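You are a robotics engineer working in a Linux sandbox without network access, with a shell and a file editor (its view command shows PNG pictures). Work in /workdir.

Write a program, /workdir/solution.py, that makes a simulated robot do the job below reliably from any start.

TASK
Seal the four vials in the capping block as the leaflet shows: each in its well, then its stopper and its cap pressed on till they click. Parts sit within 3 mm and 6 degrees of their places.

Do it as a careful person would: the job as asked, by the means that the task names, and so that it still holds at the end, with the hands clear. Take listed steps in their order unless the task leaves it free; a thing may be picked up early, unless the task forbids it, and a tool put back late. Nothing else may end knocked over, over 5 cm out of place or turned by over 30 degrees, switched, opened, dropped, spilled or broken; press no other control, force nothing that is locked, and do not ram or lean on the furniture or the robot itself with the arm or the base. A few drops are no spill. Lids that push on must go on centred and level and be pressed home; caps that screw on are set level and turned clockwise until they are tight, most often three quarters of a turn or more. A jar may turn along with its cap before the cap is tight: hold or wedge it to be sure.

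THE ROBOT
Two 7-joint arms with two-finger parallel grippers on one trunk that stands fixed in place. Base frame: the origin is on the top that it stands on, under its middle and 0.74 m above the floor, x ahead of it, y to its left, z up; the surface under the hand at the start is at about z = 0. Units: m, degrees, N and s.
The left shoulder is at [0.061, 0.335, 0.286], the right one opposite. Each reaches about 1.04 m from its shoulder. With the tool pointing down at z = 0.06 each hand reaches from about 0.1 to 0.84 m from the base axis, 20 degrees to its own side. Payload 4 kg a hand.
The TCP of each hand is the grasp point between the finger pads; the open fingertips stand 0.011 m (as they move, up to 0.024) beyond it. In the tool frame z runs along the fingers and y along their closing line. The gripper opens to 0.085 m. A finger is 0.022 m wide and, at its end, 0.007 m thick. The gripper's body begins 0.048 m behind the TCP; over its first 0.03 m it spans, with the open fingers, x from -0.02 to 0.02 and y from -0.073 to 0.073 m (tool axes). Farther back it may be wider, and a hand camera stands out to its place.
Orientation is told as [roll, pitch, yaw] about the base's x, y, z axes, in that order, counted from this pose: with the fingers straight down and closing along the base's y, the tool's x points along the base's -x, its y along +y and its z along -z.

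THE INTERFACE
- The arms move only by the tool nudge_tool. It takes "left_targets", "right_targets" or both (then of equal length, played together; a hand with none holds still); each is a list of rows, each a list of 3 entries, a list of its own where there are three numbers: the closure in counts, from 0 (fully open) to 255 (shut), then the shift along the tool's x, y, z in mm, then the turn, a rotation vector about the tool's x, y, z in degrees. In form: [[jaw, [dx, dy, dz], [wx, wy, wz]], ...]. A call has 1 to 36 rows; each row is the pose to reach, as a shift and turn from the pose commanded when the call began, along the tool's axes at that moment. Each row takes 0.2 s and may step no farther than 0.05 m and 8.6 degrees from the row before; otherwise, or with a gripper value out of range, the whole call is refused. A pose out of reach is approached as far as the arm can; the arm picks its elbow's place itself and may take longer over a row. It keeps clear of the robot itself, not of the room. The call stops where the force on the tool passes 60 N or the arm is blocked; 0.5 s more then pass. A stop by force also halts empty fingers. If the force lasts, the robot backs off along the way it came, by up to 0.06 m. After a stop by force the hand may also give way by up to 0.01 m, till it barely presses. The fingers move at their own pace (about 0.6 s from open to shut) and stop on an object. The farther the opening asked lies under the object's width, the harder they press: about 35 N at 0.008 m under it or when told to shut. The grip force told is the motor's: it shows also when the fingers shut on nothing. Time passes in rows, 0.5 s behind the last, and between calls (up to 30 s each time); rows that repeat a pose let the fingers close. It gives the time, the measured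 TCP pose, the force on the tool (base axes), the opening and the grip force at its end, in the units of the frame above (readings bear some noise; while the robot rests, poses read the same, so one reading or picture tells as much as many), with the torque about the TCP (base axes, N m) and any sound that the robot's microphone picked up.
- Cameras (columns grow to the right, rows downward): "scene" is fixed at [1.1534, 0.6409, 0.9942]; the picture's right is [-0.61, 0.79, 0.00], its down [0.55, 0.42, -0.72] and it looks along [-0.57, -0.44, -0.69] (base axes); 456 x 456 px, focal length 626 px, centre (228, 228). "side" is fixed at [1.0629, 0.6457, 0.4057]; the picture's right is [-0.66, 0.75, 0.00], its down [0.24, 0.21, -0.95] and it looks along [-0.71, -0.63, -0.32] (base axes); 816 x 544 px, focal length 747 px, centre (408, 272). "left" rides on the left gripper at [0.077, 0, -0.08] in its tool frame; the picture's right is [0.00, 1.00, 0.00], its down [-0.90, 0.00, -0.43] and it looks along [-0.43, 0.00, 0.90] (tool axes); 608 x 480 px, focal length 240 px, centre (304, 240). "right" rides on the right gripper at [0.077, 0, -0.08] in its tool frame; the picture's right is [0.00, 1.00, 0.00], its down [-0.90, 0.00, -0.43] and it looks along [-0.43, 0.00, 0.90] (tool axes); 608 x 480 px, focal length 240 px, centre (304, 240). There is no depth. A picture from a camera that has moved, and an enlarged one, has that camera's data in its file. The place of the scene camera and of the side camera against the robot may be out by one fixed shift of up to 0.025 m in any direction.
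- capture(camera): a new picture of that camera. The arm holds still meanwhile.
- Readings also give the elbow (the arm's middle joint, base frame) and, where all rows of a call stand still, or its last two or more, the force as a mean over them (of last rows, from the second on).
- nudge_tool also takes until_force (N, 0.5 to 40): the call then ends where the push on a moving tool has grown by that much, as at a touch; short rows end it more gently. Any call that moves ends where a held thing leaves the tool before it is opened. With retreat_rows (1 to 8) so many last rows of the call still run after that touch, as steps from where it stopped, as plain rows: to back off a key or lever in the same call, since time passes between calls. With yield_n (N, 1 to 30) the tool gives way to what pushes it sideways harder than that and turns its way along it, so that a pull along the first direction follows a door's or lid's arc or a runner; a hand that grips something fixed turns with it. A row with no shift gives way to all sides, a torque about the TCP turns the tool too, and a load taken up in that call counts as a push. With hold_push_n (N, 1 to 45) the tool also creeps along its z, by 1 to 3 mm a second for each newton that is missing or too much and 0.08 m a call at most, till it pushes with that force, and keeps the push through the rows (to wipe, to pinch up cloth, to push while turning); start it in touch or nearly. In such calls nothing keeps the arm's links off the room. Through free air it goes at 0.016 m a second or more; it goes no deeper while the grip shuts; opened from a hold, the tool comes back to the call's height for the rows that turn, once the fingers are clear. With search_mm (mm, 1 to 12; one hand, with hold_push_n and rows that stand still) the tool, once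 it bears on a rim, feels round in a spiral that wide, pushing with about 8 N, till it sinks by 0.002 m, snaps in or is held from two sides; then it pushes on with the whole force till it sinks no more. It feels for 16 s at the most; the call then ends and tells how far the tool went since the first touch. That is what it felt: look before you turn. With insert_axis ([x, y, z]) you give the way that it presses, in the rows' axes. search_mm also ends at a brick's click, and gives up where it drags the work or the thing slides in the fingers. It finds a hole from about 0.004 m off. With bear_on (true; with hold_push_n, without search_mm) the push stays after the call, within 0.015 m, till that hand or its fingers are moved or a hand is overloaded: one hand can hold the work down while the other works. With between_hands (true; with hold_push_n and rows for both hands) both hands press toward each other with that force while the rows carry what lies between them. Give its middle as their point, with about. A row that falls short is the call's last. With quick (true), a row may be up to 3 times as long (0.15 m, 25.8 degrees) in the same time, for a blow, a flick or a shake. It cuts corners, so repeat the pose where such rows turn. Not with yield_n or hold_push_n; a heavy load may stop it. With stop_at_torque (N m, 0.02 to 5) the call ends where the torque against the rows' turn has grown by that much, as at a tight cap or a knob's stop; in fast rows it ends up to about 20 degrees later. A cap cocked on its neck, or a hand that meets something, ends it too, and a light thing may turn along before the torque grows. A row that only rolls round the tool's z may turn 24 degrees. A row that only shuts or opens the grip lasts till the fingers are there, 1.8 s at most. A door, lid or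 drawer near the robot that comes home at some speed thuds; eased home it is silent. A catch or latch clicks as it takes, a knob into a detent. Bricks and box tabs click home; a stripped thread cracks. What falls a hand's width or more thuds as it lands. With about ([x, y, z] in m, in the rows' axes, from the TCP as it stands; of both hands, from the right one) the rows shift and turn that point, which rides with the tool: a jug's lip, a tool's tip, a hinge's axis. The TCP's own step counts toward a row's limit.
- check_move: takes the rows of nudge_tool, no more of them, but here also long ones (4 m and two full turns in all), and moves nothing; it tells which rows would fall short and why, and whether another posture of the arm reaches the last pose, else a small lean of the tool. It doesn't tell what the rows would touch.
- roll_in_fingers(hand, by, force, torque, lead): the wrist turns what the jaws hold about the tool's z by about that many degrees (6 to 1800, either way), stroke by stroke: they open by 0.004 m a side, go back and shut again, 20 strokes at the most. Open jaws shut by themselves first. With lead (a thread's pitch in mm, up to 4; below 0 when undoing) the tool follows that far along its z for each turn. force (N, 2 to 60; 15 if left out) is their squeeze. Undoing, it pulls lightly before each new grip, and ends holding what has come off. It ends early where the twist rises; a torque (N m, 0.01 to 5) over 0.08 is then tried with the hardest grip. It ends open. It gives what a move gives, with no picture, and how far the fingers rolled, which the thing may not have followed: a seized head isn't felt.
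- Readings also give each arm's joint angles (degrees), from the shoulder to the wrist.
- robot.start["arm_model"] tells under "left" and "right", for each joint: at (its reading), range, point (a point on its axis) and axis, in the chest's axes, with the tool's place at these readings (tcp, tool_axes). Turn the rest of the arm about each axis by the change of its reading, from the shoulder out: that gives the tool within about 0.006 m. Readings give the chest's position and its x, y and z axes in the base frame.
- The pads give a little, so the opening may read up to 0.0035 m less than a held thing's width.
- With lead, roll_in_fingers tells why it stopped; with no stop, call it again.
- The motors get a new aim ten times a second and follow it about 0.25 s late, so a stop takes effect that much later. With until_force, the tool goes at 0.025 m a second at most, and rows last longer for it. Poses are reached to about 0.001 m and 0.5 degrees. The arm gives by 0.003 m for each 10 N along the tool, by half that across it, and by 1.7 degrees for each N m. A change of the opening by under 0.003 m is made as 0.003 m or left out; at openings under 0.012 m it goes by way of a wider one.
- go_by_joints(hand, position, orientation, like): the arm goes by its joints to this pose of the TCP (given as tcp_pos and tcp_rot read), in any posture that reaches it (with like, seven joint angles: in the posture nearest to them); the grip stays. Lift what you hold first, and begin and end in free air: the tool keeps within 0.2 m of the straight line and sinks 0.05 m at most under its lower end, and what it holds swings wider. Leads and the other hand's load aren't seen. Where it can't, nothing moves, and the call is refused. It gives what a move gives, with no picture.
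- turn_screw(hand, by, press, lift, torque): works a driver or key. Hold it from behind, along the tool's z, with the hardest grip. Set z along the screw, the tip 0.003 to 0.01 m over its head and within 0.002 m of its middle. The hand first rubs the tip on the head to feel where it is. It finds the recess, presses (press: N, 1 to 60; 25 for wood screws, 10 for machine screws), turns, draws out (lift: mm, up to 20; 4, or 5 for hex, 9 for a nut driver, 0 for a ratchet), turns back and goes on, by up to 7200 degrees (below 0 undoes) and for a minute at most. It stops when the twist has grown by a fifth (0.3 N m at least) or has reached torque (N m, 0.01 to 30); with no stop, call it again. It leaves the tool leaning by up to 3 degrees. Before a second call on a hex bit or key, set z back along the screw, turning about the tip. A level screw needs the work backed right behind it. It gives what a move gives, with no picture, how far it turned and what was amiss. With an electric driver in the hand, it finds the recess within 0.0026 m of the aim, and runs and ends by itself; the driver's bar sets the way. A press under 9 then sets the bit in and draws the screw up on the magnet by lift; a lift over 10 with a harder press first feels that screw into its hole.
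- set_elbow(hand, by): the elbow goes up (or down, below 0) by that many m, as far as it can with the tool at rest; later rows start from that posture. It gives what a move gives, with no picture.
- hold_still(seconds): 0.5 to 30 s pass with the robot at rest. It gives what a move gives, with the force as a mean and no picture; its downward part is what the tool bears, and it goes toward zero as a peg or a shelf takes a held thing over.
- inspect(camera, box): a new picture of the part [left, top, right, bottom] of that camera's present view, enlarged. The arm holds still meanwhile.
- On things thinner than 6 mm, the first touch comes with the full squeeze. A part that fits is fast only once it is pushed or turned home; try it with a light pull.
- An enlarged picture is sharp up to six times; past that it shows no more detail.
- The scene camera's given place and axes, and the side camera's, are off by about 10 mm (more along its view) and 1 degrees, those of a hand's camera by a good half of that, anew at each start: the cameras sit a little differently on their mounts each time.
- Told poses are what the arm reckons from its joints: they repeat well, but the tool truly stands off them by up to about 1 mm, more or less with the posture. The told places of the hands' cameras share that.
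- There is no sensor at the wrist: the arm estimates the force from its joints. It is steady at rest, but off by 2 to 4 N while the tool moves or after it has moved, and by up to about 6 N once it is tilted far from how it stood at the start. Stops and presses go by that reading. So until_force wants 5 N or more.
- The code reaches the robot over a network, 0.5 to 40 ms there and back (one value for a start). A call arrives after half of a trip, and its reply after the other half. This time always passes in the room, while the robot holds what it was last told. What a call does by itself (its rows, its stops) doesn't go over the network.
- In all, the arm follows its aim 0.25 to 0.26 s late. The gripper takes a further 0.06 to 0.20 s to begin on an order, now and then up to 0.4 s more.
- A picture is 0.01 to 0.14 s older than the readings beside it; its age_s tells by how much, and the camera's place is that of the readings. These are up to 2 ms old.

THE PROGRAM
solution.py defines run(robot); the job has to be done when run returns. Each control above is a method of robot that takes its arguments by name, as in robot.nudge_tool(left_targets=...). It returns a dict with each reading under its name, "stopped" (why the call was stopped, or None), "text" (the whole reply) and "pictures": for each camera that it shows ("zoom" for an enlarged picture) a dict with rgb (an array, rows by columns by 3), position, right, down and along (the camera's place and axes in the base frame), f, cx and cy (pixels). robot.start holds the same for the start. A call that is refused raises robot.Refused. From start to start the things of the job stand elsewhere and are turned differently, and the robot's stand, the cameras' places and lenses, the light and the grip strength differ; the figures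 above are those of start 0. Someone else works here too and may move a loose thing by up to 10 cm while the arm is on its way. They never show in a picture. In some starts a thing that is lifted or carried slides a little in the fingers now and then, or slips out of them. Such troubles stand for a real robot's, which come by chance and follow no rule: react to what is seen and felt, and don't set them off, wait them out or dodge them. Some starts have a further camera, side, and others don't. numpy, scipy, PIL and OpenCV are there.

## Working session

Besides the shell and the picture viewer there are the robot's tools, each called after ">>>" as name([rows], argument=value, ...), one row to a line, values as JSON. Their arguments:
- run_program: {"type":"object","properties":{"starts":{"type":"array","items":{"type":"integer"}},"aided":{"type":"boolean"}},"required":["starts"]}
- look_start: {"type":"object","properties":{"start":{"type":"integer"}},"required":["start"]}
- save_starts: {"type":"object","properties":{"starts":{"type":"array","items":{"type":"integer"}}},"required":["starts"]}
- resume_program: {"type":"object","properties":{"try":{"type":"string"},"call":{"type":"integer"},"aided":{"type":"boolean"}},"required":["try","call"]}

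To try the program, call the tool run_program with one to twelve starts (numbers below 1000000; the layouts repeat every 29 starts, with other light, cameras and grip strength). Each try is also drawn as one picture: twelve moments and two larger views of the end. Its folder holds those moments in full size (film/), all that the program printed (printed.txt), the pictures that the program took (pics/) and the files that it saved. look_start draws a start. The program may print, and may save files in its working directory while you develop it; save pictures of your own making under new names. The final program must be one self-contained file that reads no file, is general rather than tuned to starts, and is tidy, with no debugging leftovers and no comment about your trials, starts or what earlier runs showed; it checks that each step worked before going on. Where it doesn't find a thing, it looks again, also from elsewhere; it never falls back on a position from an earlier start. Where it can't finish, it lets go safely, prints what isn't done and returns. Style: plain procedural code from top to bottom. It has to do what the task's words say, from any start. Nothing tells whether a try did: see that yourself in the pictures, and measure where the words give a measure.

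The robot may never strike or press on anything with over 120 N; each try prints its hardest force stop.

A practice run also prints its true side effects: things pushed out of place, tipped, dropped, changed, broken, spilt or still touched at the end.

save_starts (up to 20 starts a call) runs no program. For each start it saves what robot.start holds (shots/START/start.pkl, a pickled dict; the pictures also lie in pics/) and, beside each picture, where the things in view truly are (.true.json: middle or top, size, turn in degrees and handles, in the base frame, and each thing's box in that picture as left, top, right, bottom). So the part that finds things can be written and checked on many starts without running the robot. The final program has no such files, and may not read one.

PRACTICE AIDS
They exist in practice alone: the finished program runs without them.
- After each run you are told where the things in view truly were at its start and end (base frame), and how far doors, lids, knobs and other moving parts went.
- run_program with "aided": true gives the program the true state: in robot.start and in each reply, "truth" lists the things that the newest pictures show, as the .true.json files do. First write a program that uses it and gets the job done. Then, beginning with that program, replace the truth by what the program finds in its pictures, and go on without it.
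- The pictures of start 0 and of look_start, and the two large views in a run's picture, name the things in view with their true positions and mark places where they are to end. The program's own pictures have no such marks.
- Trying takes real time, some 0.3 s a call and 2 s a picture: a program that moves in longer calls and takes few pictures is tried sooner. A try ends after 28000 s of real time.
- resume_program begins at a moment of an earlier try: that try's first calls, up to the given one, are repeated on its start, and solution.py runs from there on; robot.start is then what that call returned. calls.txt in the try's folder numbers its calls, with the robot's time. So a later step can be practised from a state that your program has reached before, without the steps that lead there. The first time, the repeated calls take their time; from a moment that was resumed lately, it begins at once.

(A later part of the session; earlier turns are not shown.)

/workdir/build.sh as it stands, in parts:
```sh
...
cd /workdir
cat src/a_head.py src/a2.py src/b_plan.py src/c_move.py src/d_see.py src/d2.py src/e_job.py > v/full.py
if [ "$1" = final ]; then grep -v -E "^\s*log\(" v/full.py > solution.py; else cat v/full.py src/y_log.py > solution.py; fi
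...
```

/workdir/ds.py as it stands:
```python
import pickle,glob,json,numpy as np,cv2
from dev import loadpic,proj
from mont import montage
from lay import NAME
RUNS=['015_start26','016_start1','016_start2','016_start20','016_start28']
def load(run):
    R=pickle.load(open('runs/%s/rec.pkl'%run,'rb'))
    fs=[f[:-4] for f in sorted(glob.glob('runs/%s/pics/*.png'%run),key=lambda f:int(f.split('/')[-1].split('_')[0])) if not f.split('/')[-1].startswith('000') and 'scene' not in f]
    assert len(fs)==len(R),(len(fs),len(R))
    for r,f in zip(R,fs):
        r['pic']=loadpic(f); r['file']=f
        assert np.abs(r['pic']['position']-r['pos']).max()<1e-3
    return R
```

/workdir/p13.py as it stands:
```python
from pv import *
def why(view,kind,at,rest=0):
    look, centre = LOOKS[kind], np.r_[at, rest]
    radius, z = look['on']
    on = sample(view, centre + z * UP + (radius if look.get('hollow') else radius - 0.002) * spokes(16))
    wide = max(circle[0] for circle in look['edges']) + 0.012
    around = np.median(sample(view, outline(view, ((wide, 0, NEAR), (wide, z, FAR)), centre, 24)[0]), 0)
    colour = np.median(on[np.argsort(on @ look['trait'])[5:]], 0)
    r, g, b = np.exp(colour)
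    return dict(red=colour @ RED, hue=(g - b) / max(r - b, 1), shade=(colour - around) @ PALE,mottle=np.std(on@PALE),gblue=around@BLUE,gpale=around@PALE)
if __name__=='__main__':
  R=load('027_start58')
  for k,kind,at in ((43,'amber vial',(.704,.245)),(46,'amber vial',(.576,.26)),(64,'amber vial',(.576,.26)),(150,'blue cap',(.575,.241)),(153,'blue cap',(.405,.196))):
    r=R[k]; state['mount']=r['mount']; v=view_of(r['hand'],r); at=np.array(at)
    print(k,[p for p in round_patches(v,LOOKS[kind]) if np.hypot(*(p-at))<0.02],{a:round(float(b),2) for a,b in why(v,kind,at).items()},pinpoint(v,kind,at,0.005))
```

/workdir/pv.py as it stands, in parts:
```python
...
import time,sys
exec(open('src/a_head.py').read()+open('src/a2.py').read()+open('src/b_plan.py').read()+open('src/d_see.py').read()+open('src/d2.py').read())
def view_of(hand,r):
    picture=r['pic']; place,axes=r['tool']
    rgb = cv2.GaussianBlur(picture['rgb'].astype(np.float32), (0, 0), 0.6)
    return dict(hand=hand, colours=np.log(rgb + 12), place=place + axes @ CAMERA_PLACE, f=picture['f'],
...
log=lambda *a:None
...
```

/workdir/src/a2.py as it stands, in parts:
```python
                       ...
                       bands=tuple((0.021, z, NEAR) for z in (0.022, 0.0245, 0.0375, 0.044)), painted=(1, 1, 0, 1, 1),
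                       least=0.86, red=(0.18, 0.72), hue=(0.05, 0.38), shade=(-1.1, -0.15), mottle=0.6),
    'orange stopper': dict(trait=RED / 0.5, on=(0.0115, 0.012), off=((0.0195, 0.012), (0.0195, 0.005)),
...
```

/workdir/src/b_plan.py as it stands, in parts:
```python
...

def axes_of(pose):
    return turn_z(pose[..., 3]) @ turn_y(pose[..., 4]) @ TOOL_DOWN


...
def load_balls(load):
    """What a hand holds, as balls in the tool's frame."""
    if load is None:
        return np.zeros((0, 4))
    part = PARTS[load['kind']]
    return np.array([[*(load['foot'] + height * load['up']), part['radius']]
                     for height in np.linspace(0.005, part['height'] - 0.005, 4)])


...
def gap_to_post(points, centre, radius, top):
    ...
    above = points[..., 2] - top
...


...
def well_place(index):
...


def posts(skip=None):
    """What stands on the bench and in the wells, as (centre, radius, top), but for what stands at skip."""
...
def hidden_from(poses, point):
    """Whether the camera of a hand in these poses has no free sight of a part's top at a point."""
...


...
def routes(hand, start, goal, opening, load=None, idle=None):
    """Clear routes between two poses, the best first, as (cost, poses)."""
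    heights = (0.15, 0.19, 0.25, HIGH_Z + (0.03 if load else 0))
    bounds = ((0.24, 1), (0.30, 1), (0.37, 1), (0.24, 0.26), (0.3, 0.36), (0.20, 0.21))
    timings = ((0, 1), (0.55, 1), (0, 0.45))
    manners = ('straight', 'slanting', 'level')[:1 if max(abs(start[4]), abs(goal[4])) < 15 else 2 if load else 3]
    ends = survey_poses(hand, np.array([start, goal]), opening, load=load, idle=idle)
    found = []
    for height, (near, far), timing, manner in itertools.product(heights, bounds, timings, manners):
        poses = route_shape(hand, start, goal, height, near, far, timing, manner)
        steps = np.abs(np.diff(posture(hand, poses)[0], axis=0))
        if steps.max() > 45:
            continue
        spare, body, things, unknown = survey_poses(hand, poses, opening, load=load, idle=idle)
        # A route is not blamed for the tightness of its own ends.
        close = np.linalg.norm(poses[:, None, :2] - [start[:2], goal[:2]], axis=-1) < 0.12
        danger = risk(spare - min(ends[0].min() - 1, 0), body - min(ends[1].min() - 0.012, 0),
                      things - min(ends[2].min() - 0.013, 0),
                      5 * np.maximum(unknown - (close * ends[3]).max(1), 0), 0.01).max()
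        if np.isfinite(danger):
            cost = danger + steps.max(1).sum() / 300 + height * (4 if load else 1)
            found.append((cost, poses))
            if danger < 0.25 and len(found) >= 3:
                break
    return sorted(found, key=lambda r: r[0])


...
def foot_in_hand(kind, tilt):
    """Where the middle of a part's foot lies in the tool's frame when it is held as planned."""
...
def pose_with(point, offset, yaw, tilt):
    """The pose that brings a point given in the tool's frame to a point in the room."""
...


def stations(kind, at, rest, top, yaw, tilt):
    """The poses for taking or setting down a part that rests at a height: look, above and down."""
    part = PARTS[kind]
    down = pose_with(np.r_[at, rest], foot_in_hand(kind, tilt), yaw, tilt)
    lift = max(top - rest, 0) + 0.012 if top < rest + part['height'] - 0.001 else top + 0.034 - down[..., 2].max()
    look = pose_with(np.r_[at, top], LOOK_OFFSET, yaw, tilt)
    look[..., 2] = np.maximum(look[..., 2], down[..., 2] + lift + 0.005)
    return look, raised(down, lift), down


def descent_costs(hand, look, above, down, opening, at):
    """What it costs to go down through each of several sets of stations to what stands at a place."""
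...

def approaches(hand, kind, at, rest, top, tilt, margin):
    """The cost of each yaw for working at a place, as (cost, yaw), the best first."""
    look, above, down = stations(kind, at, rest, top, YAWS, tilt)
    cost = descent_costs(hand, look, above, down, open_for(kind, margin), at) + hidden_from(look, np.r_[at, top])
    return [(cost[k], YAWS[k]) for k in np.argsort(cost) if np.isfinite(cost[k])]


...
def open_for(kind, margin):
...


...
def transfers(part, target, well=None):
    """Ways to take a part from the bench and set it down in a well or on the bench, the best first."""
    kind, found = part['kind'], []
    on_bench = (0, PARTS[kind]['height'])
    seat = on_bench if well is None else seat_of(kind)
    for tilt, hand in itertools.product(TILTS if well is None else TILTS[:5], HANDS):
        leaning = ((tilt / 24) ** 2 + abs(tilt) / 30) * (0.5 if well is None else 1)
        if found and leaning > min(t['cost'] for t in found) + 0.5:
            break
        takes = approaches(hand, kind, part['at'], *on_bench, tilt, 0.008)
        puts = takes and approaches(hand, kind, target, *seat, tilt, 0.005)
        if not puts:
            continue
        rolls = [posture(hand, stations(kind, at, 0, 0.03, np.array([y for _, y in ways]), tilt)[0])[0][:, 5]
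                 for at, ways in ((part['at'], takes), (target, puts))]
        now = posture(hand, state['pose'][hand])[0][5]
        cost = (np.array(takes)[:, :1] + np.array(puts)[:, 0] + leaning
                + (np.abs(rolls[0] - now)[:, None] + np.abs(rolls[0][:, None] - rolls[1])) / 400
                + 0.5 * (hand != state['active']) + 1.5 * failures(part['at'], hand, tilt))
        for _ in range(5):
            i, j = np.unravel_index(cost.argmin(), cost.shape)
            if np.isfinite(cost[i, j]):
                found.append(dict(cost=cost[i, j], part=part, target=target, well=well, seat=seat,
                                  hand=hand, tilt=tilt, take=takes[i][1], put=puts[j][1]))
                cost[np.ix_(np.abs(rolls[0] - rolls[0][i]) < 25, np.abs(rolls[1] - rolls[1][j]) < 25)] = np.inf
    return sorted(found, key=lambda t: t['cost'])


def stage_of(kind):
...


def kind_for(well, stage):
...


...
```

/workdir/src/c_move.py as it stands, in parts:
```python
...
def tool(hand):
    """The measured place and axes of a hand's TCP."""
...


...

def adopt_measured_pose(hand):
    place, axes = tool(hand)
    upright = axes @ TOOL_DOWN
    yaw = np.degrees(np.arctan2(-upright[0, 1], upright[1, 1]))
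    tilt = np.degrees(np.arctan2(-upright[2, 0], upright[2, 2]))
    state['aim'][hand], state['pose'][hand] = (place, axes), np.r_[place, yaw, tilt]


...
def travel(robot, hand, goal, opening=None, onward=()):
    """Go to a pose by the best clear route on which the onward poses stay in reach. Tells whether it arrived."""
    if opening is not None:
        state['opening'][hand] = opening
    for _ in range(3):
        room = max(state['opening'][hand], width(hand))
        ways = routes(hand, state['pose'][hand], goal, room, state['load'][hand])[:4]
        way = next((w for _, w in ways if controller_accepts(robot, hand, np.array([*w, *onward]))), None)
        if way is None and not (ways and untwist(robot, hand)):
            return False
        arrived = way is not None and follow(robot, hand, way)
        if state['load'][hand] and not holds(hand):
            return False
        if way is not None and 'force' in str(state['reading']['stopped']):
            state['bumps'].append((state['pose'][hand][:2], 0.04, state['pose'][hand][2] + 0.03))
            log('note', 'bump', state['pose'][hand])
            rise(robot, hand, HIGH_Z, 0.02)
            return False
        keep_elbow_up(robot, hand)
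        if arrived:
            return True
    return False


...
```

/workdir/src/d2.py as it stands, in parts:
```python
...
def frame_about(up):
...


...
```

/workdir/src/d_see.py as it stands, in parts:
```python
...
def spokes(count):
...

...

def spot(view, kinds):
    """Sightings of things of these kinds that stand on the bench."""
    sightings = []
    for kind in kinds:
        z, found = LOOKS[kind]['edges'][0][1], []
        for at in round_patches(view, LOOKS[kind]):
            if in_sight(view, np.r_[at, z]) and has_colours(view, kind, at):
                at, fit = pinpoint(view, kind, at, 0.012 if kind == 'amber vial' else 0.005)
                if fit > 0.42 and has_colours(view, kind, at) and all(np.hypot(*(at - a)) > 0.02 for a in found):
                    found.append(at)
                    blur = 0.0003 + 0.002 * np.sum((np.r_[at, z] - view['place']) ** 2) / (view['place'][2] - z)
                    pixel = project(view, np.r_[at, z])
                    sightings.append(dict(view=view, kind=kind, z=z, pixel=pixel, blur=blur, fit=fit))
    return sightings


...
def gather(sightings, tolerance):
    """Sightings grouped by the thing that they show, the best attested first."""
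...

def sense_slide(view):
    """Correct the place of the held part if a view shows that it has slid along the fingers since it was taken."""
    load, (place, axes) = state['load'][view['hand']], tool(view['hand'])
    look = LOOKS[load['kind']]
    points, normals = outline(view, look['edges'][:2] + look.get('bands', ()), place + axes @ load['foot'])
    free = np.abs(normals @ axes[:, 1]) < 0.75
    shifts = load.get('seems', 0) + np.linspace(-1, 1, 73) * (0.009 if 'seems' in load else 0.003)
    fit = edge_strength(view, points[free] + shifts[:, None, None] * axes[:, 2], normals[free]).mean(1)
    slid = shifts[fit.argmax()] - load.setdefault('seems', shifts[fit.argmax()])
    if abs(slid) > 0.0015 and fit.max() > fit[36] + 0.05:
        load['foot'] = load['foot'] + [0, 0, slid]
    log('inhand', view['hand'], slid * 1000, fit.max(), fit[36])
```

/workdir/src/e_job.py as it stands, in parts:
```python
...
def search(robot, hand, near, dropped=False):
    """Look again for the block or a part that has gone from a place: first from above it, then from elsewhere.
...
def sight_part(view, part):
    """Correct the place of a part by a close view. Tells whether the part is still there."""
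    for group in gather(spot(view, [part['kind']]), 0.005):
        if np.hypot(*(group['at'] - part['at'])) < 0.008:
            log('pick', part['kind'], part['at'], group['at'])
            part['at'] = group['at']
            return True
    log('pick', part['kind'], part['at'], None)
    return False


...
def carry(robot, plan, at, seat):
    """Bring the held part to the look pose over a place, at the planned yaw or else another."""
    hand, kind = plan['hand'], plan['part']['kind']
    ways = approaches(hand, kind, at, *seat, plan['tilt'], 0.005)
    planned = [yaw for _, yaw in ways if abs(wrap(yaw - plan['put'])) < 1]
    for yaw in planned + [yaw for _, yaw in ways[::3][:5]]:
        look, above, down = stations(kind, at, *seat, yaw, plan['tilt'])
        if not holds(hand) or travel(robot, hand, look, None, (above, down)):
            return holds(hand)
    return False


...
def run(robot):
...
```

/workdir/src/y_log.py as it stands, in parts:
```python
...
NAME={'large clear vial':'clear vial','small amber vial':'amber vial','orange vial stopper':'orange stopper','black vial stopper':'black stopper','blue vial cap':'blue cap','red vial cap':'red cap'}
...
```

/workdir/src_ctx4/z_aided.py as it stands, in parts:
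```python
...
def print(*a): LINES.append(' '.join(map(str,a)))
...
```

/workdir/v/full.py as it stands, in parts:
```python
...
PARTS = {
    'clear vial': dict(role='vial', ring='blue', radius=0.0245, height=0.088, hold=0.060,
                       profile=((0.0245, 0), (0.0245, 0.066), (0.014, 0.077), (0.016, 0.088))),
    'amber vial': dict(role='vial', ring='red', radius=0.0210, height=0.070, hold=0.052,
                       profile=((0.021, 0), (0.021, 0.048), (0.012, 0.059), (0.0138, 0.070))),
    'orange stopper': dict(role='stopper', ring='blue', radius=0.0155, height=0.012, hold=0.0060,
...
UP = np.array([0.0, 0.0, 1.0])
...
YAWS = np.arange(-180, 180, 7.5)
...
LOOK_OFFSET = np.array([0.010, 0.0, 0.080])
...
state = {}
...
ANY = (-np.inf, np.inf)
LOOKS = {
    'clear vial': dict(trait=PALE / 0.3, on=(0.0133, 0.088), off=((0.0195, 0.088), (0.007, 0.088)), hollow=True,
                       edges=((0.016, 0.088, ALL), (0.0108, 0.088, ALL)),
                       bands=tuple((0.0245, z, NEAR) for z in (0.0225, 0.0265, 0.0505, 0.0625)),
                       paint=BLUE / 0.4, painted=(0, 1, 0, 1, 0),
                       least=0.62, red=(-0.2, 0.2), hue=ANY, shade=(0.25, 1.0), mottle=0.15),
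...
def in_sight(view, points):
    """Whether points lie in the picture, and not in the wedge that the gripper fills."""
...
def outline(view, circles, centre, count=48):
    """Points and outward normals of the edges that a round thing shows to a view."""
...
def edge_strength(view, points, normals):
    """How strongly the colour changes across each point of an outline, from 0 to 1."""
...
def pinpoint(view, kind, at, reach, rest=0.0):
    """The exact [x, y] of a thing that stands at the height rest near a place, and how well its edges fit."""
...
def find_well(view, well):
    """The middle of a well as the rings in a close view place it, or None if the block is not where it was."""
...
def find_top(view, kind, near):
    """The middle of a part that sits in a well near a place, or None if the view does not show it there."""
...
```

```bash
cd /workdir && cat p8.py p9.py p10.py; ls runs/*/rec.pkl | wc -l; ls runs
```

```text
# detection regression: misses among parts in plain sight, and false alarms
from pv import *
from collections import Counter
from multiprocessing import Pool
def one(run):
    R=load(run); C=Counter(); out=[]
    for k,r in enumerate(R):
        if not r['truth'] or k<12 or (k%2 and r['tool'][0][2]>0.3): continue
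        state['mount']=R[-1]['mount']; v=view_of(r['hand'],r)
        T=[(NAME[t['name']],np.array(t['centre'][:2])) for t in r['truth'] if t['name'] in NAME and t['foot_top_z'][0]<0.002 and t['tilt']<5]
        S=[(s['kind'],places_of([s])[1]) for s in spot(v,list(PARTS))]
        pl,ax=r['tool']
        for kind,at in T:
            P=np.r_[at,PARTS[kind]['height']]; loc=(P-pl)@ax
            if np.linalg.norm(loc-LOOK_OFFSET)<0.025:
                ok=any(k2==kind and np.hypot(*(a-at))<0.005 for k2,a in S); C['look',kind,ok]+=1
                if not ok: out.append(('miss',run,k,kind))
            elif pl[2]>0.3 and in_sight(v,P) and np.hypot(*(at-pl[:2]))<0.3:
                C['high',kind,any(k2==kind and np.hypot(*(a-at))<0.008 for k2,a in S)]+=1
        for kind,a in S:
            if not any(k2==kind and np.hypot(*(a-at))<0.015 for k2,at in T): C['false',kind,True]+=1
    return C,out
if __name__=='__main__':
    tot=Counter()
    for C,out in Pool(2).map(one,sys.argv[1:]): tot+=C; print(out)
    for kind in PARTS: print(kind,'look %d/%d high %d/%d false %d'%(tot['look',kind,True],tot['look',kind,True]+tot['look',kind,False],tot['high',kind,True],tot['high',kind,True]+tot['high',kind,False],tot['false',kind,True]))
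from pv import *
from multiprocessing import Pool
def one(run):
    R=load(run); L=open('runs/%s/log.txt'%run).read().split('\n')
    first=next(i for i,l in enumerate(L) if 'MOUNT' in l); last=max(i for i in range(first) if 'STOCK' in L[i])
    n=sum('shot' in l for l in L[:last]); state['mount']=R[n]['mount']
    V=[view_of(r['hand'],r) for r in R[:n]]
    T=[(NAME[t['name']],np.array(t['centre'][:2])) for r in R[:n] for t in r['truth'] if t['name'] in NAME]
    S=[s for v in V for s in spot(v,list(PARTS))]; out=[]; blk=R[n]['block']
    for g in gather(S,0.008):
        if len(g['seen'])<2: continue
        true=any(k==g['kind'] and np.hypot(*(a-g['at']))<0.015 for k,a in T)
        P=np.r_[g['at'],PARTS[g['kind']]['height']]
        ins=sum(bool(in_sight(v,P)) and np.hypot(*(v['place'][:2]-g['at']))<0.45 for v in V)
        r=PARTS[g['kind']]['radius']
        pl=[np.ptp(np.percentile(sample(s['view'],np.r_[g['at'],0]+(r+0.014)*spokes(24))@PALE,[20,80])) for s in g['seen']]
        fit=[pinpoint(s['view'],g['kind'],g['at'],0.002)[1] for s in g['seen']]
        out.append((true,g['kind'],run[4:],len(g['seen']),ins,round(float(np.median(pl)),2),round(float(np.mean(fit)),2),round(np.hypot(*(g['at']-blk[:2])),2),g['at'].round(2)))
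    return out
if __name__=='__main__':
    O=[o for x in Pool(2).map(one,[r[5:] for r in sorted(glob.glob('runs/02[12]_*'))]+['019_start31']) for o in x]
    print('false:'); [print('  ',*o[1:]) for o in O if not o[0]]
    print('weak true:'); [print('  ',*o[1:]) for o in O if o[0] and (o[3]<3 or o[3]<0.7*o[4] or (o[5]>0.3 and 'vial' not in o[1]) or o[7]>0.45)]
    for k in PARTS: print(k,np.percentile([o[6] for o in O if o[0] and o[1]==k],[0,10,50]))
# slide measure on saved in-hand shots
from pv import *
from multiprocessing import Pool
HELD={'clear vial':((0.016,0.088,ALL),(0.0108,0.088,ALL),(0.0245,0.0225,NEAR),(0.0245,0.0265,NEAR),(0.0245,0.0505,NEAR),(0.0245,0.0625,NEAR)),
 'amber vial':((0.01375,0.070,ALL),(0.009,0.070,ALL),(0.021,0.022,NEAR),(0.021,0.0245,NEAR),(0.021,0.0375,NEAR),(0.021,0.044,NEAR))}
def curve(v,r,ticks):
    L=r['load']; pl,ax=r['tool']; kind=L['kind']
    P,N=outline(v,HELD.get(kind,LOOKS[kind]['edges']),pl+ax@L['foot'])
    keep=np.abs(N@ax[:,1])<0.75
    P,N=P[keep],N[keep]
    return edge_strength(v,P+ticks[:,None,None]*ax[:,2],N).mean(1)
def one(run):
    R=load(run); out=[]; ticks=np.arange(-0.016,0.0161,0.00025)
    for k,r in enumerate(R):
        L=r['load']
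        if not L or not r['truth'] or r['tool'][0][2]>0.3: continue
        state['mount']=r['mount']; v=view_of(r['hand'],r); pl,ax=r['tool']
        c=[t for t in r['truth'] if NAME.get(t['name'])==L['kind']]
        if not c: continue
        t=min(c,key=lambda t:np.linalg.norm(t['centre']-pl)); d=((t['centre']-PARTS[L['kind']]['height']/2*UP-pl)@ax-L['foot'])*1000
        if np.abs(d).max()>25: continue
        f=curve(v,r,ticks); i=f.argmax(); second=f[np.abs(ticks-ticks[i])>0.002].max()
        out.append((L['kind'],run[4:],k,'seems' in L,round(r['poses'][r['hand']][4]),d.round(1),t['tilt'],round(ticks[i]*1000,2),round(f[i],2),round(second,2)))
    return out
if __name__=='__main__':
    O=[o for x in Pool(2).map(one,[r[5:] for r in sorted(glob.glob('runs/02[12]_*'))]+['019_start31']) for o in x]
    for k in PARTS:
        E=np.array([o[7]-o[5][2] for o in O if o[0]==k]); print(k,len(E),'err pct',np.percentile(E,[0,5,50,95,100]).round(1),'fit',np.percentile([o[8] for o in O if o[0]==k],[0,10,50]))
    for o in O:
        if abs(o[7]-o[5][2])>1.5 or abs(o[5][2])>2: print(*o)
36
003_start22
004_start0
005_start0
006_start0
007_start0
008_start0
009_start0
010_start0
011_start0
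012_start5
013_start26
014_start0
015_start26
016_start1
016_start2
016_start20
016_start28
017_start1
018_start0
019_start29
019_start31
020_start29
020_start33
020_start36
020_start44
020_start48
020_start49
020_start52
020_start57
021_start29
021_start33
022_start36
022_start38
022_start44
022_start48
022_start49
022_start52
022_start54
022_start57
023_start0
024_start0
025_start1
025_start21
025_start26
026_start46
026_start58
027_start46
027_start58
```

```bash
cd /workdir && cat > p14.py <<'E'
# colour margins of true parts, per run and hand
from p13 import *
from multiprocessing import Pool
def one(run):
    try: R=load(run)
    except Exception as e: return []
    out=[]
    for k,r in enumerate(R):
        if not r['truth'] or 'mount' not in r or len(R[-1]['mount']['left'])!=7: continue
        state['mount']=R[-1]['mount']; v=view_of(r['hand'],r); pl,ax=r['tool']
        if r['width']>0.01 and pl[2]<0.09: continue
        T=[(NAME[t['name']],np.array(t['centre'][:2])) for t in r['truth'] if t['name'] in NAME and t['foot_top_z'][0]<0.002 and t['tilt']<5]
        for kind,at in T:
            P=np.r_[at,PARTS[kind]['height']]; loc=(P-pl)@ax
            tag='look' if np.linalg.norm(loc-LOOK_OFFSET)<0.025 else 'high' if pl[2]>0.3 and in_sight(v,P) and np.hypot(*(at-v['place'][:2]))<0.3 and k<14 else None
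            if tag:
                p,fit=pinpoint(v,kind,at,0.003); w=why(v,kind,p); w['fit']=fit; out.append((run,r['hand'],kind,tag,w))
    return out
if __name__=='__main__':
    O=[o for x in Pool(2).map(one,[r[5:] for r in sorted(glob.glob('runs/02[1-7]_*'))]+['019_start31','019_start29','020_start33']) for o in x]
    pickle.dump(O,open('v/col.pkl','wb'))
E
time python3 p14.py; cat > p15.py <<'E'
from pv import *
O=pickle.load(open('v/col.pkl','rb'))
for kind in PARTS:
    L=LOOKS[kind]; print(kind,{k:L[k] for k in('red','hue','shade','mottle')})
    for key in ('red','hue','shade','mottle','fit'):
        if key in L and L[key]==ANY: continue
        s='   %-6s'%key
        for tag in('look','high'):
            G={}
            for o in O:
                if o[2]==kind and o[3]==tag: G.setdefault(o[:2],[]).append(float(o[4][key]))
            m=[np.median(g) for g in G.values() if len(g)>(2 if tag=='high' else 0)]; a=np.concatenate(list(G.values()))
            s+=' %s med %.2f..%.2f  pct3/97 %.2f %.2f |'%(tag,min(m),max(m),*np.percentile(a,[3,97]))
        print(s)
for key in('gblue','gpale'): print(key,np.percentile([o[4][key] for o in O],[0,1,5,50,95,99,100]))
E
python3 p15.py
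```

```text
clear vial {'red': (-0.2, 0.2), 'hue': (-inf, inf), 'shade': (0.25, 1.0), 'mottle': 0.15}
   red    look med -0.08..0.03  pct3/97 -0.07 0.03 | high med -0.08..0.03  pct3/97 -0.08 0.04 |
   shade  look med 0.41..0.72  pct3/97 0.41 0.70 | high med 0.45..0.69  pct3/97 0.38 0.79 |
   mottle look med 0.01..0.04  pct3/97 0.01 0.05 | high med 0.02..0.05  pct3/97 0.01 0.06 |
   fit    look med 0.64..0.75  pct3/97 0.56 0.77 | high med 0.67..0.76  pct3/97 0.64 0.79 |
amber vial {'red': (0.18, 0.72), 'hue': (0.05, 0.38), 'shade': (-1.1, -0.15), 'mottle': 0.6}
   red    look med 0.28..0.68  pct3/97 0.31 0.73 | high med 0.33..0.56  pct3/97 0.28 0.62 |
   hue    look med 0.15..0.36  pct3/97 0.19 0.33 | high med 0.19..0.34  pct3/97 0.17 0.32 |
   shade  look med -0.78..-0.37  pct3/97 -0.82 -0.34 | high med -0.80..-0.47  pct3/97 -0.83 -0.40 |
   mottle look med 0.10..0.29  pct3/97 0.12 0.29 | high med 0.14..0.32  pct3/97 0.09 0.42 |
   fit    look med 0.45..0.61  pct3/97 0.46 0.61 | high med 0.53..0.69  pct3/97 0.51 0.70 |
orange stopper {'red': (0.5, 1.3), 'hue': (0.2, 0.42), 'shade': (-0.35, 0.3), 'mottle': 0.12}
   red    look med 0.81..0.97  pct3/97 0.82 0.95 | high med 0.78..0.98  pct3/97 0.74 0.97 |
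   hue    look med 0.29..0.34  pct3/97 0.29 0.35 | high med 0.30..0.36  pct3/97 0.30 0.36 |
   shade  look med -0.23..-0.07  pct3/97 -0.22 -0.07 | high med -0.18..-0.04  pct3/97 -0.21 -0.04 |
   mottle look med 0.00..0.04  pct3/97 0.00 0.06 | high med 0.01..0.02  pct3/97 0.01 0.03 |
   fit    look med 0.50..0.57  pct3/97 0.50 0.58 | high med 0.53..0.60  pct3/97 0.48 0.65 |
black stopper {'red': (-0.17, 0.17), 'hue': (-inf, inf), 'shade': (-0.95, -0.3), 'mottle': 0.1}
   red    look med -0.04..0.07  pct3/97 -0.04 0.07 | high med -0.06..0.08  pct3/97 -0.06 0.08 |
   shade  look med -0.80..-0.54  pct3/97 -0.79 -0.58 | high med -0.79..-0.57  pct3/97 -0.80 -0.57 |
   mottle look med 0.01..0.04  pct3/97 0.01 0.04 | high med 0.01..0.03  pct3/97 0.01 0.03 |
   fit    look med 0.58..0.74  pct3/97 0.60 0.73 | high med 0.63..0.75  pct3/97 0.62 0.75 |
blue cap {'red': (-1.2, -0.25), 'hue': (-inf, inf), 'shade': (-0.45, 0.4), 'mottle': 0.15}
   red    look med -0.89..-0.57  pct3/97 -0.88 -0.50 | high med -0.85..-0.44  pct3/97 -0.83 -0.51 |
   shade  look med -0.29..-0.15  pct3/97 -0.31 -0.11 | high med -0.27..-0.04  pct3/97 -0.27 -0.04 |
   mottle look med 0.02..0.11  pct3/97 0.02 0.11 | high med 0.01..0.07  pct3/97 0.01 0.08 |
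   fit    look med 0.41..0.53  pct3/97 0.41 0.54 | high med 0.49..0.62  pct3/97 0.48 0.63 |
red cap {'red': (0.3, 1.6), 'hue': (-0.15, 0.15), 'shade': (-0.55, 0.4), 'mottle': 0.15}
   red    look med 0.69..1.26  pct3/97 0.74 1.26 | high med 0.96..1.23  pct3/97 0.83 1.20 |
   hue    look med 0.02..0.06  pct3/97 0.02 0.06 | high med 0.03..0.06  pct3/97 0.03 0.06 |
   shade  look med -0.42..-0.05  pct3/97 -0.43 -0.10 | high med -0.42..-0.18  pct3/97 -0.42 -0.12 |
   mottle look med 0.01..0.10  pct3/97 0.01 0.10 | high med 0.01..0.05  pct3/97 0.01 0.06 |
   fit    look med 0.48..0.58  pct3/97 0.49 0.60 | high med 0.54..0.68  pct3/97 0.52 0.70 |
gblue [-0.129 -0.047 -0.029  0.043  0.134  0.147  0.163]
gpale [4.151 4.374 4.533 4.807 5.002 5.08  5.161]
real	0m26.665s
user	0m42.928s
sys	0m2.760s
```

```bash
cd /workdir && sed -i "s/red=(0.18, 0.72), hue=(0.05, 0.38), shade=(-1.1, -0.15)/red=(0.18, 0.85), hue=(0.05, 0.42), shade=(-1.1, -0.15)/" src/a2.py && sed -i "s/'runs\/02\[12\]_\*'/'runs\/02[1267]_*'/" p9.py && time python3 p9.py | cut -c1-140
```

```text
false:
   black stopper start33 2 8 0.5 0.49 0.76 [0.19 0.17]
   black stopper start33 2 6 0.4 0.49 0.8 [0.19 0.22]
   black stopper start33 2 14 0.3 0.57 0.37 [ 0.28 -0.32]
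   black stopper start36 2 10 0.36 0.69 0.15 [0.26 0.12]
   black stopper start44 3 6 0.35 0.48 0.63 [0.19 0.22]
   black stopper start44 2 10 0.32 0.44 0.56 [0.2  0.16]
   black stopper start44 2 8 0.57 0.47 0.58 [0.19 0.17]
   amber vial start54 3 6 0.48 0.51 0.35 [ 0.12 -0.08]
weak true:
   orange stopper start29 4 3 0.41 0.57 0.41 [ 0.01 -0.08]
   clear vial start33 2 4 0.27 0.64 0.34 [-0.02 -0.23]
   orange stopper start48 6 6 0.57 0.64 0.13 [0.08 0.02]
   orange stopper start49 12 10 0.34 0.59 0.12 [ 0.16 -0.34]
   black stopper start54 2 4 0.15 0.73 0.26 [-0.03 -0.33]
   orange stopper start58 4 4 0.47 0.56 0.41 [ 0.01 -0.08]
   orange stopper start58 4 3 0.46 0.56 0.41 [ 0.01 -0.08]
   clear vial start58 2 1 0.3 0.68 0.37 [ 0.71 -0.03]
   black stopper start31 8 6 0.32 0.69 0.25 [0.17 0.28]
clear vial [0.64  0.669 0.72 ]
amber vial [0.55  0.598 0.635]
orange stopper [0.54 0.54 0.57]
black stopper [0.66 0.67 0.7 ]
blue cap [0.5   0.529 0.585]
red cap [0.59 0.6  0.63]
real	1m0.290s
user	1m56.411s
sys	0m2.119s
```

```bash
cd /workdir && for r in runs/02[1-7]_*; do awk -v r=${r:5} '/PLAN/{k=$2" "$3} /LOWER/{n++; if($3>1.6||$3<-1.6) s=s" "k":"$3} /PRESSED/{p++; if($4<1) q++} END{print r,n,"presses",p,"noclick",q+0,s}' $r/log.txt; done
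cat > p16.py <<'E'
# wide slide search: ratio to the fit at the pick
from pv import *
from multiprocessing import Pool
def curve(v,r,ticks,foot):
    L=r['load']; pl,ax=r['tool']; look=LOOKS[L['kind']]
    P,N=outline(v,look['edges'][:2]+look.get('bands',()),pl+ax@foot)
    keep=np.abs(N@ax[:,1])<0.75
    return edge_strength(v,P[keep]+ticks[:,None,None]*ax[:,2],N[keep]).mean(1)
def one(run):
    R=load(run); out=[]; ref=None
    for k,r in enumerate(R):
        L=r['load']
        if not L: ref=None
        if not L or not r['truth'] or r['tool'][0][2]>0.3: continue
        state['mount']=r['mount']; v=view_of(r['hand'],r); pl,ax=r['tool']
        c=[t for t in r['truth'] if NAME.get(t['name'])==L['kind']]
        if not c: continue
        if ref is None: foot=L['foot']
        t=min(c,key=lambda t:np.linalg.norm(t['centre']-pl)); d=((t['centre']-PARTS[L['kind']]['height']/2*UP-pl)@ax-foot)*1000
        ticks=np.arange(-0.003,0.0031,0.00025) if ref is None else np.arange(-0.009,0.0301 if 'vial' in L['kind'] else 0.0121,0.00025)
        f=curve(v,r,ticks,foot); i=f.argmax(); far=np.abs(ticks-ticks[i])>0.002; second=f[far].max()
        if ref is None: ref=(ticks[i],f[i]); continue
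        out.append((L['kind'],run[4:],k,round(r['poses'][r['hand']][4]),d.round(1),t['tilt'],round((ticks[i]-ref[0])*1000,2),round(float(f[i]),2),round(float(second),2),round(float(f[i]/ref[1]),2)))
    return out
if __name__=='__main__':
    O=[o for x in Pool(2).map(one,[r[5:] for r in sorted(glob.glob('runs/02[2-7]_*'))]) for o in x]
    for k in PARTS:
        G=[o for o in O if o[0]==k and o[5]<10]
        E=np.array([o[6]-o[4][2] for o in G]); print(k,len(E),'err',np.percentile(E,[0,5,50,95,100]).round(1),'fit',np.percentile([o[7] for o in G],[0,10,50]),'ratio',np.percentile([o[9] for o in G],[0,10,50]))
    for o in O:
        if abs(o[6]-o[4][2])>1.5 or abs(o[4][2])>2 or o[9]<0.8: print(*o)
E
python3 p16.py
```

```text
021_start29 12 presses 8 noclick 0  orange stopper:1.81 black stopper:1.80
021_start33 2 presses  noclick 0 
022_start36 13 presses 8 noclick 0 
022_start38 13 presses 8 noclick 0 
022_start44 12 presses 8 noclick 0  red cap:-2.08
022_start48 8 presses 3 noclick 0  clear vial:12.80
022_start49 19 presses 8 noclick 0  clear vial:6.80 clear vial:6.90 clear vial:11.90 amber vial:15.80
022_start52 19 presses 8 noclick 0  orange stopper:2.70 blue cap:10.19 blue cap:9.69 blue cap:6.92 blue cap:5.79 blue cap:4.01 red cap:4.19 red cap:7.29
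022_start54 15 presses 8 noclick 0  clear vial:8.10 black stopper:17.98 red cap:-1.71
022_start57 18 presses 8 noclick 0  clear vial:6.20 clear vial:5.70 clear vial:5.10 clear vial:5.20 clear vial:5.00
023_start0  presses  noclick 0 
024_start0  presses  noclick 0 
025_start1  presses  noclick 0 
025_start21  presses  noclick 0 
025_start26  presses  noclick 0 
026_start46  presses  noclick 0 
026_start58  presses  noclick 0 
027_start46 8 presses 5 noclick 3  clear vial:4.87
027_start58 17 presses 8 noclick 0  clear vial:23.85 clear vial:23.05 clear vial:22.85 clear vial:3.60 red cap:4.90
clear vial 47 err [-2.1 -1.2  0.1  1.4  2.2] fit [0.28  0.406 0.48 ] ratio [0.72  0.876 1.01 ]
amber vial 24 err [-1.1 -1.  -0.   0.8  1. ] fit [0.49  0.506 0.55 ] ratio [0.92  0.959 1.005]
orange stopper 24 err [-2.1 -1.6  0.1  1.2  2. ] fit [0.31  0.47  0.545] ratio [0.84  0.906 1.035]
black stopper 21 err [-0.8 -0.6  0.   1.3  1.4] fit [0.47 0.54 0.64] ratio [1.01 1.09 1.19]
blue cap 21 err [-2.4 -1.7 -0.5  0.8  1.1] fit [0.32 0.48 0.53] ratio [0.86 1.   1.11]
red cap 21 err [-1.2 -1.1  0.   0.7  1.5] fit [0.45 0.5  0.54] ratio [0.92 0.97 1.06]
red cap start44 148 -12 [-0.2 -0.6 -4.8] 4 -5.75 0.59 0.23 1.24
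clear vial start48 53 -24 [0.8 0.1 5.6] 1 7.5 0.37 0.28 0.95
clear vial start48 57 -24 [1.  0.1 6. ] 1 7.5 0.39 0.28 0.99
clear vial start48 61 -24 [ 2.1  0.2 12.6] 1 13.0 0.28 0.25 0.72
clear vial start49 43 0 [-0.3 -0.3  2.9] 0 2.25 0.48 0.37 1.05
clear vial start49 46 0 [-0.5  0.3  2.8] 0 2.0 0.52 0.37 1.13
clear vial start49 49 0 [-0.3  0.6  6.6] 0 5.75 0.53 0.35 1.17
clear vial start49 50 0 [-0.4 -0.6  6.3] 0 5.75 0.51 0.36 1.12
orange stopper start49 95 0 [-0.8  0.8  0.6] 0 -1.0 0.51 0.3 0.96
orange stopper start52 43 0 [-0.5  1.   2.2] 0 3.5 0.63 0.29 1.24
clear vial start54 38 -12 [-0.9  0.4  3.8] 1 4.25 0.48 0.31 0.96
clear vial start54 41 -12 [-1.1 -0.7  3.3] 1 4.25 0.47 0.3 0.94
orange stopper start54 77 0 [-0.2  0.3  0.6] 0 -1.5 0.54 0.33 1.02
blue cap start54 92 0 [-0.9  0.1  0.7] 0 -1.0 0.49 0.33 1.01
red cap start54 97 -12 [-0.5 -0.1 -3.2] 2 -3.75 0.5 0.24 1.01
blue cap start54 102 -24 [-0.8  0.2  0.9] 0 -0.75 0.32 0.22 0.86
clear vial start57 26 0 [-0.  -0.3  5.5] 3 7.75 0.43 0.37 0.87
clear vial start57 27 0 [-0.1  0.7  5.6] 1 6.0 0.51 0.36 1.05
clear vial start57 28 0 [-0.3 -0.4  5.2] 0 5.5 0.5 0.36 1.01
clear vial start57 29 0 [-0.   0.1  5.1] 1 5.25 0.5 0.34 1.02
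black stopper start57 61 0 [ 0.  -0.7 -2.6] 6 -2.75 0.52 0.41 1.24
orange stopper start57 75 0 [ 0.3  0.1 -2.2] 3 -0.25 0.5 0.3 1.04
blue cap start57 95 -12 [-0.1 -0.6  0.9] 0 -1.5 0.7 0.36 1.61
clear vial start46 66 24 [15.6 -0.5 -1.6] 103 16.25 0.27 0.26 0.44
clear vial start46 67 24 [15.  -0.2 -2. ] 112 -9.25 0.28 0.27 0.47
clear vial start58 38 0 [-0.4  0.7 21.2] 1 21.25 0.5 0.34 1.16
clear vial start58 39 0 [-0.4  1.5 20.1] 0 20.25 0.51 0.38 1.2
clear vial start58 40 0 [ 0.9  0.6 20.5] 4 20.0 0.38 0.35 0.89
clear vial start58 41 0 [-0.1  1.3 19.3] 0 19.5 0.5 0.38 1.18
clear vial start58 42 0 [ 0.6  1.1 19.1] 0 19.25 0.49 0.28 1.15
clear vial start58 57 12 [-2.1 -0.7  3.1] 2 1.0 0.41 0.35 0.86
clear vial start58 58 12 [-1.5 -1.   3.4] 1 1.75 0.43 0.35 0.91
```

```bash
cd /workdir && python3 - <<'E'
import re,glob,numpy as np
F=[]
for f in glob.glob('runs/02[1-7]*/log.txt'):
    for i,l in enumerate(open(f)):
        m=re.match(r'\s*(\d+\.\d) [lr] n(\d+) +-> .*F(\[.*?\])',l)
        if m: F.append((round(float(np.linalg.norm(eval(m[3]))),1),f[5:-8],i+1,int(m[2])))
F.sort(reverse=True); print(len(F),F[:22])
E
cat > p17.py <<'E'
# lateral aiming error of stoppers and caps: held part (true) carried to the aimed pose, against the true seat
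from pv import *
from multiprocessing import Pool
def one(run):
    R=load(run); out=[]
    for k,r in enumerate(R):
        L=r['load']
        if not L or not r['truth'] or 'vial' in L['kind'] or not 0.12<r['tool'][0][2]<0.2 or r['block'] is None: continue
        state.update(mount=r['mount'],block=r['block'].copy(),parts=[],done=r['done'],load={r['hand']:L}); pl,ax=r['tool']; v=view_of(r['hand'],r)
        aim=(pl+ax@LOOK_OFFSET)[:2]; w=min(range(4),key=lambda i:np.hypot(*(well_place(i)-aim)))
        if np.hypot(*(well_place(w)-aim))>0.015: continue
        under=kind_for(w,stage_of(L['kind'])-1)
        globals()['tool']=lambda h:r['tool']
        at=find_well(v,w)
        if at is None: continue
        top=find_top(v,under,at)
        t=min([t for t in r['truth'] if NAME.get(t['name'])==L['kind']],key=lambda t:np.linalg.norm(t['centre']-pl))
        c=[t for t in r['truth'] if NAME.get(t['name'])==under]
        if not c: continue
        s=min(c,key=lambda t:np.hypot(*(t['centre'][:2]-at)))
        held=np.array(t['centre'][:2])-(pl+ax@L['foot'])[:2]
        flat=np.stack([np.cross(ax[:,1],UP)*-1,ax[:,1]],1)[:2]
        # the held part as the camera sees it
        look=LOOKS[L['kind']]; foot=pl+ax@L['foot']
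        P,N=outline(v,look['edges'],foot); keep=np.abs(N@ax[:,1])<0.8
        ticks=np.arange(-0.003,0.0031,0.0002); S=np.array([[0,a,b] for a in ticks for b in ticks])@ax.T
        f=edge_strength(v,P[keep]+S[:,None],N[keep]).mean(1); seen=S[f.argmax()]@ax[:,1]
        e=(held+(at if top is None else top)-s['centre'][:2])@flat*1000
        out.append((run[4:],k,r['hand'][0],L['kind'],round(r['poses'][r['hand']][4]),top is not None,e.round(1),(held@flat*1000).round(1),round(seen*1000,1)))
    return out
if __name__=='__main__':
    O=[o for x in Pool(2).map(one,[r[5:] for r in sorted(glob.glob('runs/02[1-7]_*'))]) for o in x]
    E=np.array([o[6] for o in O]); print(len(O),E.mean(0),E.std(0),np.percentile(np.hypot(*E.T),[50,90,100]),np.mean([o[5] for o in O]))
    print('y corrected by seen',np.std(E[:,1]-[o[8] for o in O]))
    for o in O:
        if np.hypot(*o[6])>1.3: print(*o)
E
python3 p17.py
```

```text
3880 [(19.8, '023_start0', 250, 11), (19.7, '027_start58', 158, 1), (18.1, '027_start46', 244, 11), (17.9, '027_start58', 148, 1), (16.2, '027_start46', 246, 3), (9.9, '023_start0', 69, 9), (8.9, '027_start58', 165, 3), (8.4, '023_start0', 71, 7), (7.7, '023_start0', 70, 10), (7.3, '023_start0', 68, 11), (7.0, '023_start0', 66, 13), (6.9, '024_start0', 103, 1), (6.0, '024_start0', 76, 1), (5.7, '023_start0', 194, 1), (5.3, '024_start0', 310, 3), (4.8, '026_start46', 83, 6), (4.8, '024_start0', 275, 1), (4.8, '022_start49', 307, 1), (4.7, '027_start58', 531, 15), (4.6, '027_start46', 93, 8), (4.6, '024_start0', 208, 1), (4.6, '024_start0', 99, 13)]multiprocessing.pool.RemoteTraceback: 
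"""
Traceback (most recent call last):
  File "/workdir/p17.py", line 14, in one
    at=find_well(v,w)
  File "<string>", line 804, in find_well
NameError: name 'tool' is not defined. Did you mean: 'bool'?
"""

The above exception was the direct cause of the following exception:

Traceback (most recent call last):
  File "/workdir/p17.py", line 32, in <module>
    O=[o for x in Pool(2).map(one,[r[5:] for r in sorted(glob.glob('runs/02[1-7]_*'))]) for o in x]
                  ~~~~~~~~~~~^^^^^^^^^^^^^^^^^^^^^^^^^^^^^^^^^^^^^^^^^^^^^^^^^^^^^^^^^^
NameError: name 'tool' is not defined
```

```bash
cd /workdir && sed -i "s/globals()\['tool'\]=lambda h:r\['tool'\]/sys.modules['pv'].tool=lambda h:r['tool']/" p17.py && python3 p17.py
```

```text
multiprocessing.pool.RemoteTraceback: 
"""
Traceback (most recent call last):
  File "/workdir/p17.py", line 14, in one
    at=find_well(v,w)
  File "<string>", line 804, in find_well
  File "<string>", line 197, in load_balls
KeyError: 'up'
"""

The above exception was the direct cause of the following exception:

Traceback (most recent call last):
  File "/workdir/p17.py", line 32, in <module>
    O=[o for x in Pool(2).map(one,[r[5:] for r in sorted(glob.glob('runs/02[1-7]_*'))]) for o in x]
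                  ~~~~~~~~~~~^^^^^^^^^^^^^^^^^^^^^^^^^^^^^^^^^^^^^^^^^^^^^^^^^^^^^^^^^^
KeyError: 'up'
```

```bash
cd /workdir && sed -i "s/^        state.update(mount=r\['mount'\]/        L.setdefault('up',UP@r['tool'][1])\n&/" p17.py && python3 p17.py 2>&1 | tail -40
```

```text
85 [-0.099  0.065] [0.62  0.623] [0.762 1.217 2.751] 0.9882352941176471
y corrected by seen 0.7885635839623568
start38 84 r red cap -24 True [ 1.5 -0.2] [ 0.3 -0.9] 0.2
start44 133 r blue cap 0 True [-1.4 -0.2] [-1.2  0.2] -0.2
start52 86 l red cap 12 True [1.3 0.4] [0.8 0.3] 0.0
start54 102 r blue cap -24 True [-1.5  0.5] [-1.1  0.2] -0.2
start57 80 r blue cap 0 True [-0.8 -1.5] [-0.3 -0.5] -0.2
start46 100 l orange stopper 0 False [-0.9  2.6] [ 0.5 -0. ] 0.4
start58 170 r red cap 0 True [ 1.4 -0.2] [-0.7 -0.6] -0.2
```

```bash
cd /workdir && cp -r src src_ctx5 && python3 - <<'E'
import re
def sub(f,a,b,n=1):
    s=open(f).read(); assert s.count(a)==n,(f,a,s.count(a)); open(f,'w').write(s.replace(a,b))
B='src/b_plan.py'; C='src/c_move.py'; D='src/d_see.py'; E='src/e_job.py'
sub(B,'''    """What a hand holds, as balls in the tool's frame."""
    if load is None:
        return np.zeros((0, 4))
    part = PARTS[load['kind']]
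    return np.array([[*(load['foot'] + height * load['up']), part['radius']]
                     for height in np.linspace(0.005, part['height'] - 0.005, 4)])
''','''    """What a hand holds, as balls in the tool's frame, with room for it to slide down in the fingers."""
    if load is None:
        return np.zeros((0, 4))
    radius, height = PARTS[load['kind']]['radius'], PARTS[load['kind']]['height']
    core = load['foot'] + np.linspace(0.3, 0.8, 3)[:, None] * height * load['up']
    rim = load['foot'] + radius * spokes(8) @ frame_about(load['up'])
    return np.r_[np.c_[core, [radius] * 3], np.c_[np.r_[rim, rim + [0, 0, 0.25 * height]], [0.002] * 16]]
''')
# helpers move up to the kinematics
s=open('src/d2.py').read(); m=re.search(r'def frame_about.*?\n\n\n',s,re.S); fa=m[0]; open('src/d2.py','w').write(s.replace(fa,''))
s=open(D).read(); m=re.search(r'def spokes.*?\n\n\n',s,re.S); sp=m[0]; open(D,'w').write(s.replace(sp,''))
sub(B,'def axes_of(pose):',sp+fa+'def axes_of(pose):')
sub(B,'''    lift = max(top - rest, 0) + 0.012 if top < rest + part['height'] - 0.001 else top + 0.034 - down[..., 2].max()
''','''    lift = top - rest + 0.023 if rest else top + 0.034 - down[..., 2].max()
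''')
sub(B,'''    part = PARTS[kind]
    down = pose_with(np.r_[at, rest]''','''    down = pose_with(np.r_[at, rest]''')
sub(B,'''def approaches(hand, kind, at, rest, top, tilt, margin):
    """The cost of each yaw for working at a place, as (cost, yaw), the best first."""
    look, above, down = stations(kind, at, rest, top, YAWS, tilt)
    cost = descent_costs(hand, look, above, down, open_for(kind, margin), at) + hidden_from(look, np.r_[at, top])
''','''def approaches(hand, kind, at, rest, top, tilt, loaded):
    """The cost of each yaw for taking or setting down a part at a place, as (cost, yaw), the best first."""
    look, above, down = stations(kind, at, rest, top, YAWS, tilt)
    cost = descent_costs(hand, look, above, down, open_for(kind, 0.005 if loaded else 0.008), at)
    cost += hidden_from(look, np.r_[at, top])
    feet = look[:, :3] + axes_of(look) @ foot_in_hand(kind, tilt)
    for centre, radius, height in posts(at) if loaded else ():
        cost[gap_to_post(feet, centre, radius + PARTS[kind]['radius'], height + 0.02) < 0.01] = np.inf
''')
sub(B,"*on_bench, tilt, 0.008)","*on_bench, tilt, False)")
sub(B,"*seat, tilt, 0.005)","*seat, tilt, True)")
sub(E,"*seat, plan['tilt'], 0.005)","*seat, plan['tilt'], True)")
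sub(B,'''                      things - min(ends[2].min() - 0.013, 0),
''','''                      things + (close * np.maximum(0.013 - ends[2], 0)).max(1),
''')
sub(C,'''        if way is not None and 'force' in str(state['reading']['stopped']):
''','''        if way is not None and bumped(hand):
''')
sub(C,'''def adopt_measured_pose''','''def bumped(hand):
    reading = state['reading']
    return 'force' in str(reading['stopped']) or np.linalg.norm(reading[hand + '_contact_force']) > 14


def adopt_measured_pose''')
sub(D,'''def spot(view, kinds):''','''def spot(view, kinds, sharp=0.42):''')
sub(D,'''if fit > 0.42 and has_colours''','''if fit > sharp and has_colours''')
sub(E,"gather(spot(view, [part['kind']]), 0.005)","gather(spot(view, [part['kind']], 0.32), 0.005)")
s=open(D).read(); i=s.index('def sense_slide')
open(D,'w').write(s[:i]+'''def sense_slide(view):
    """Follow the held part as it slides along the fingers. Tells whether it still looks as it did when it was taken."""
    load, (place, axes) = state['load'][view['hand']], tool(view['hand'])
    look, reach = LOOKS[load['kind']], 0.009 if stage_of(load['kind']) else 0.028
    points, normals = outline(view, look['edges'][:2] + look.get('bands', ()), place + axes @ load['foot'])
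    free = np.abs(normals @ axes[:, 1]) < 0.75
    slides = np.arange(-0.009, reach, 0.00025) if 'fit' in load else np.arange(-0.003, 0.003, 0.00025)
    shifts = (load.get('bias', 0) + slides)[:, None, None] * axes[:, 2]
    fits = edge_strength(view, points[free] + shifts, normals[free]).mean(1)
    slid, fit, unmoved = slides[fits.argmax()], fits.max(), fits[np.abs(slides).argmin()]
    log('inhand', view['hand'], slid * 1000, fit, unmoved)
    if 'fit' not in load:
        load.update(fit=fit, bias=slid)
    elif fit < 0.6 * load['fit']:
        return False
    elif abs(slid) > 0.0015 and fit > unmoved + 0.05:
        load['foot'] = load['foot'] + [0, 0, slid]
    return True
''')
E
grep -n "hidden_from(down" -B3 -A4 src/e_job.py
```

```text
212-    if not holds(hand):
213-        let_go(robot, hand, kind, above[2])
214-        return False
215:    if not hidden_from(down, np.r_[part['at'], height]):
216-        sense_slide(snapshot(robot, hand))
217-    shift_to(robot, hand, above, 0.012)
218-    return True
219-
```

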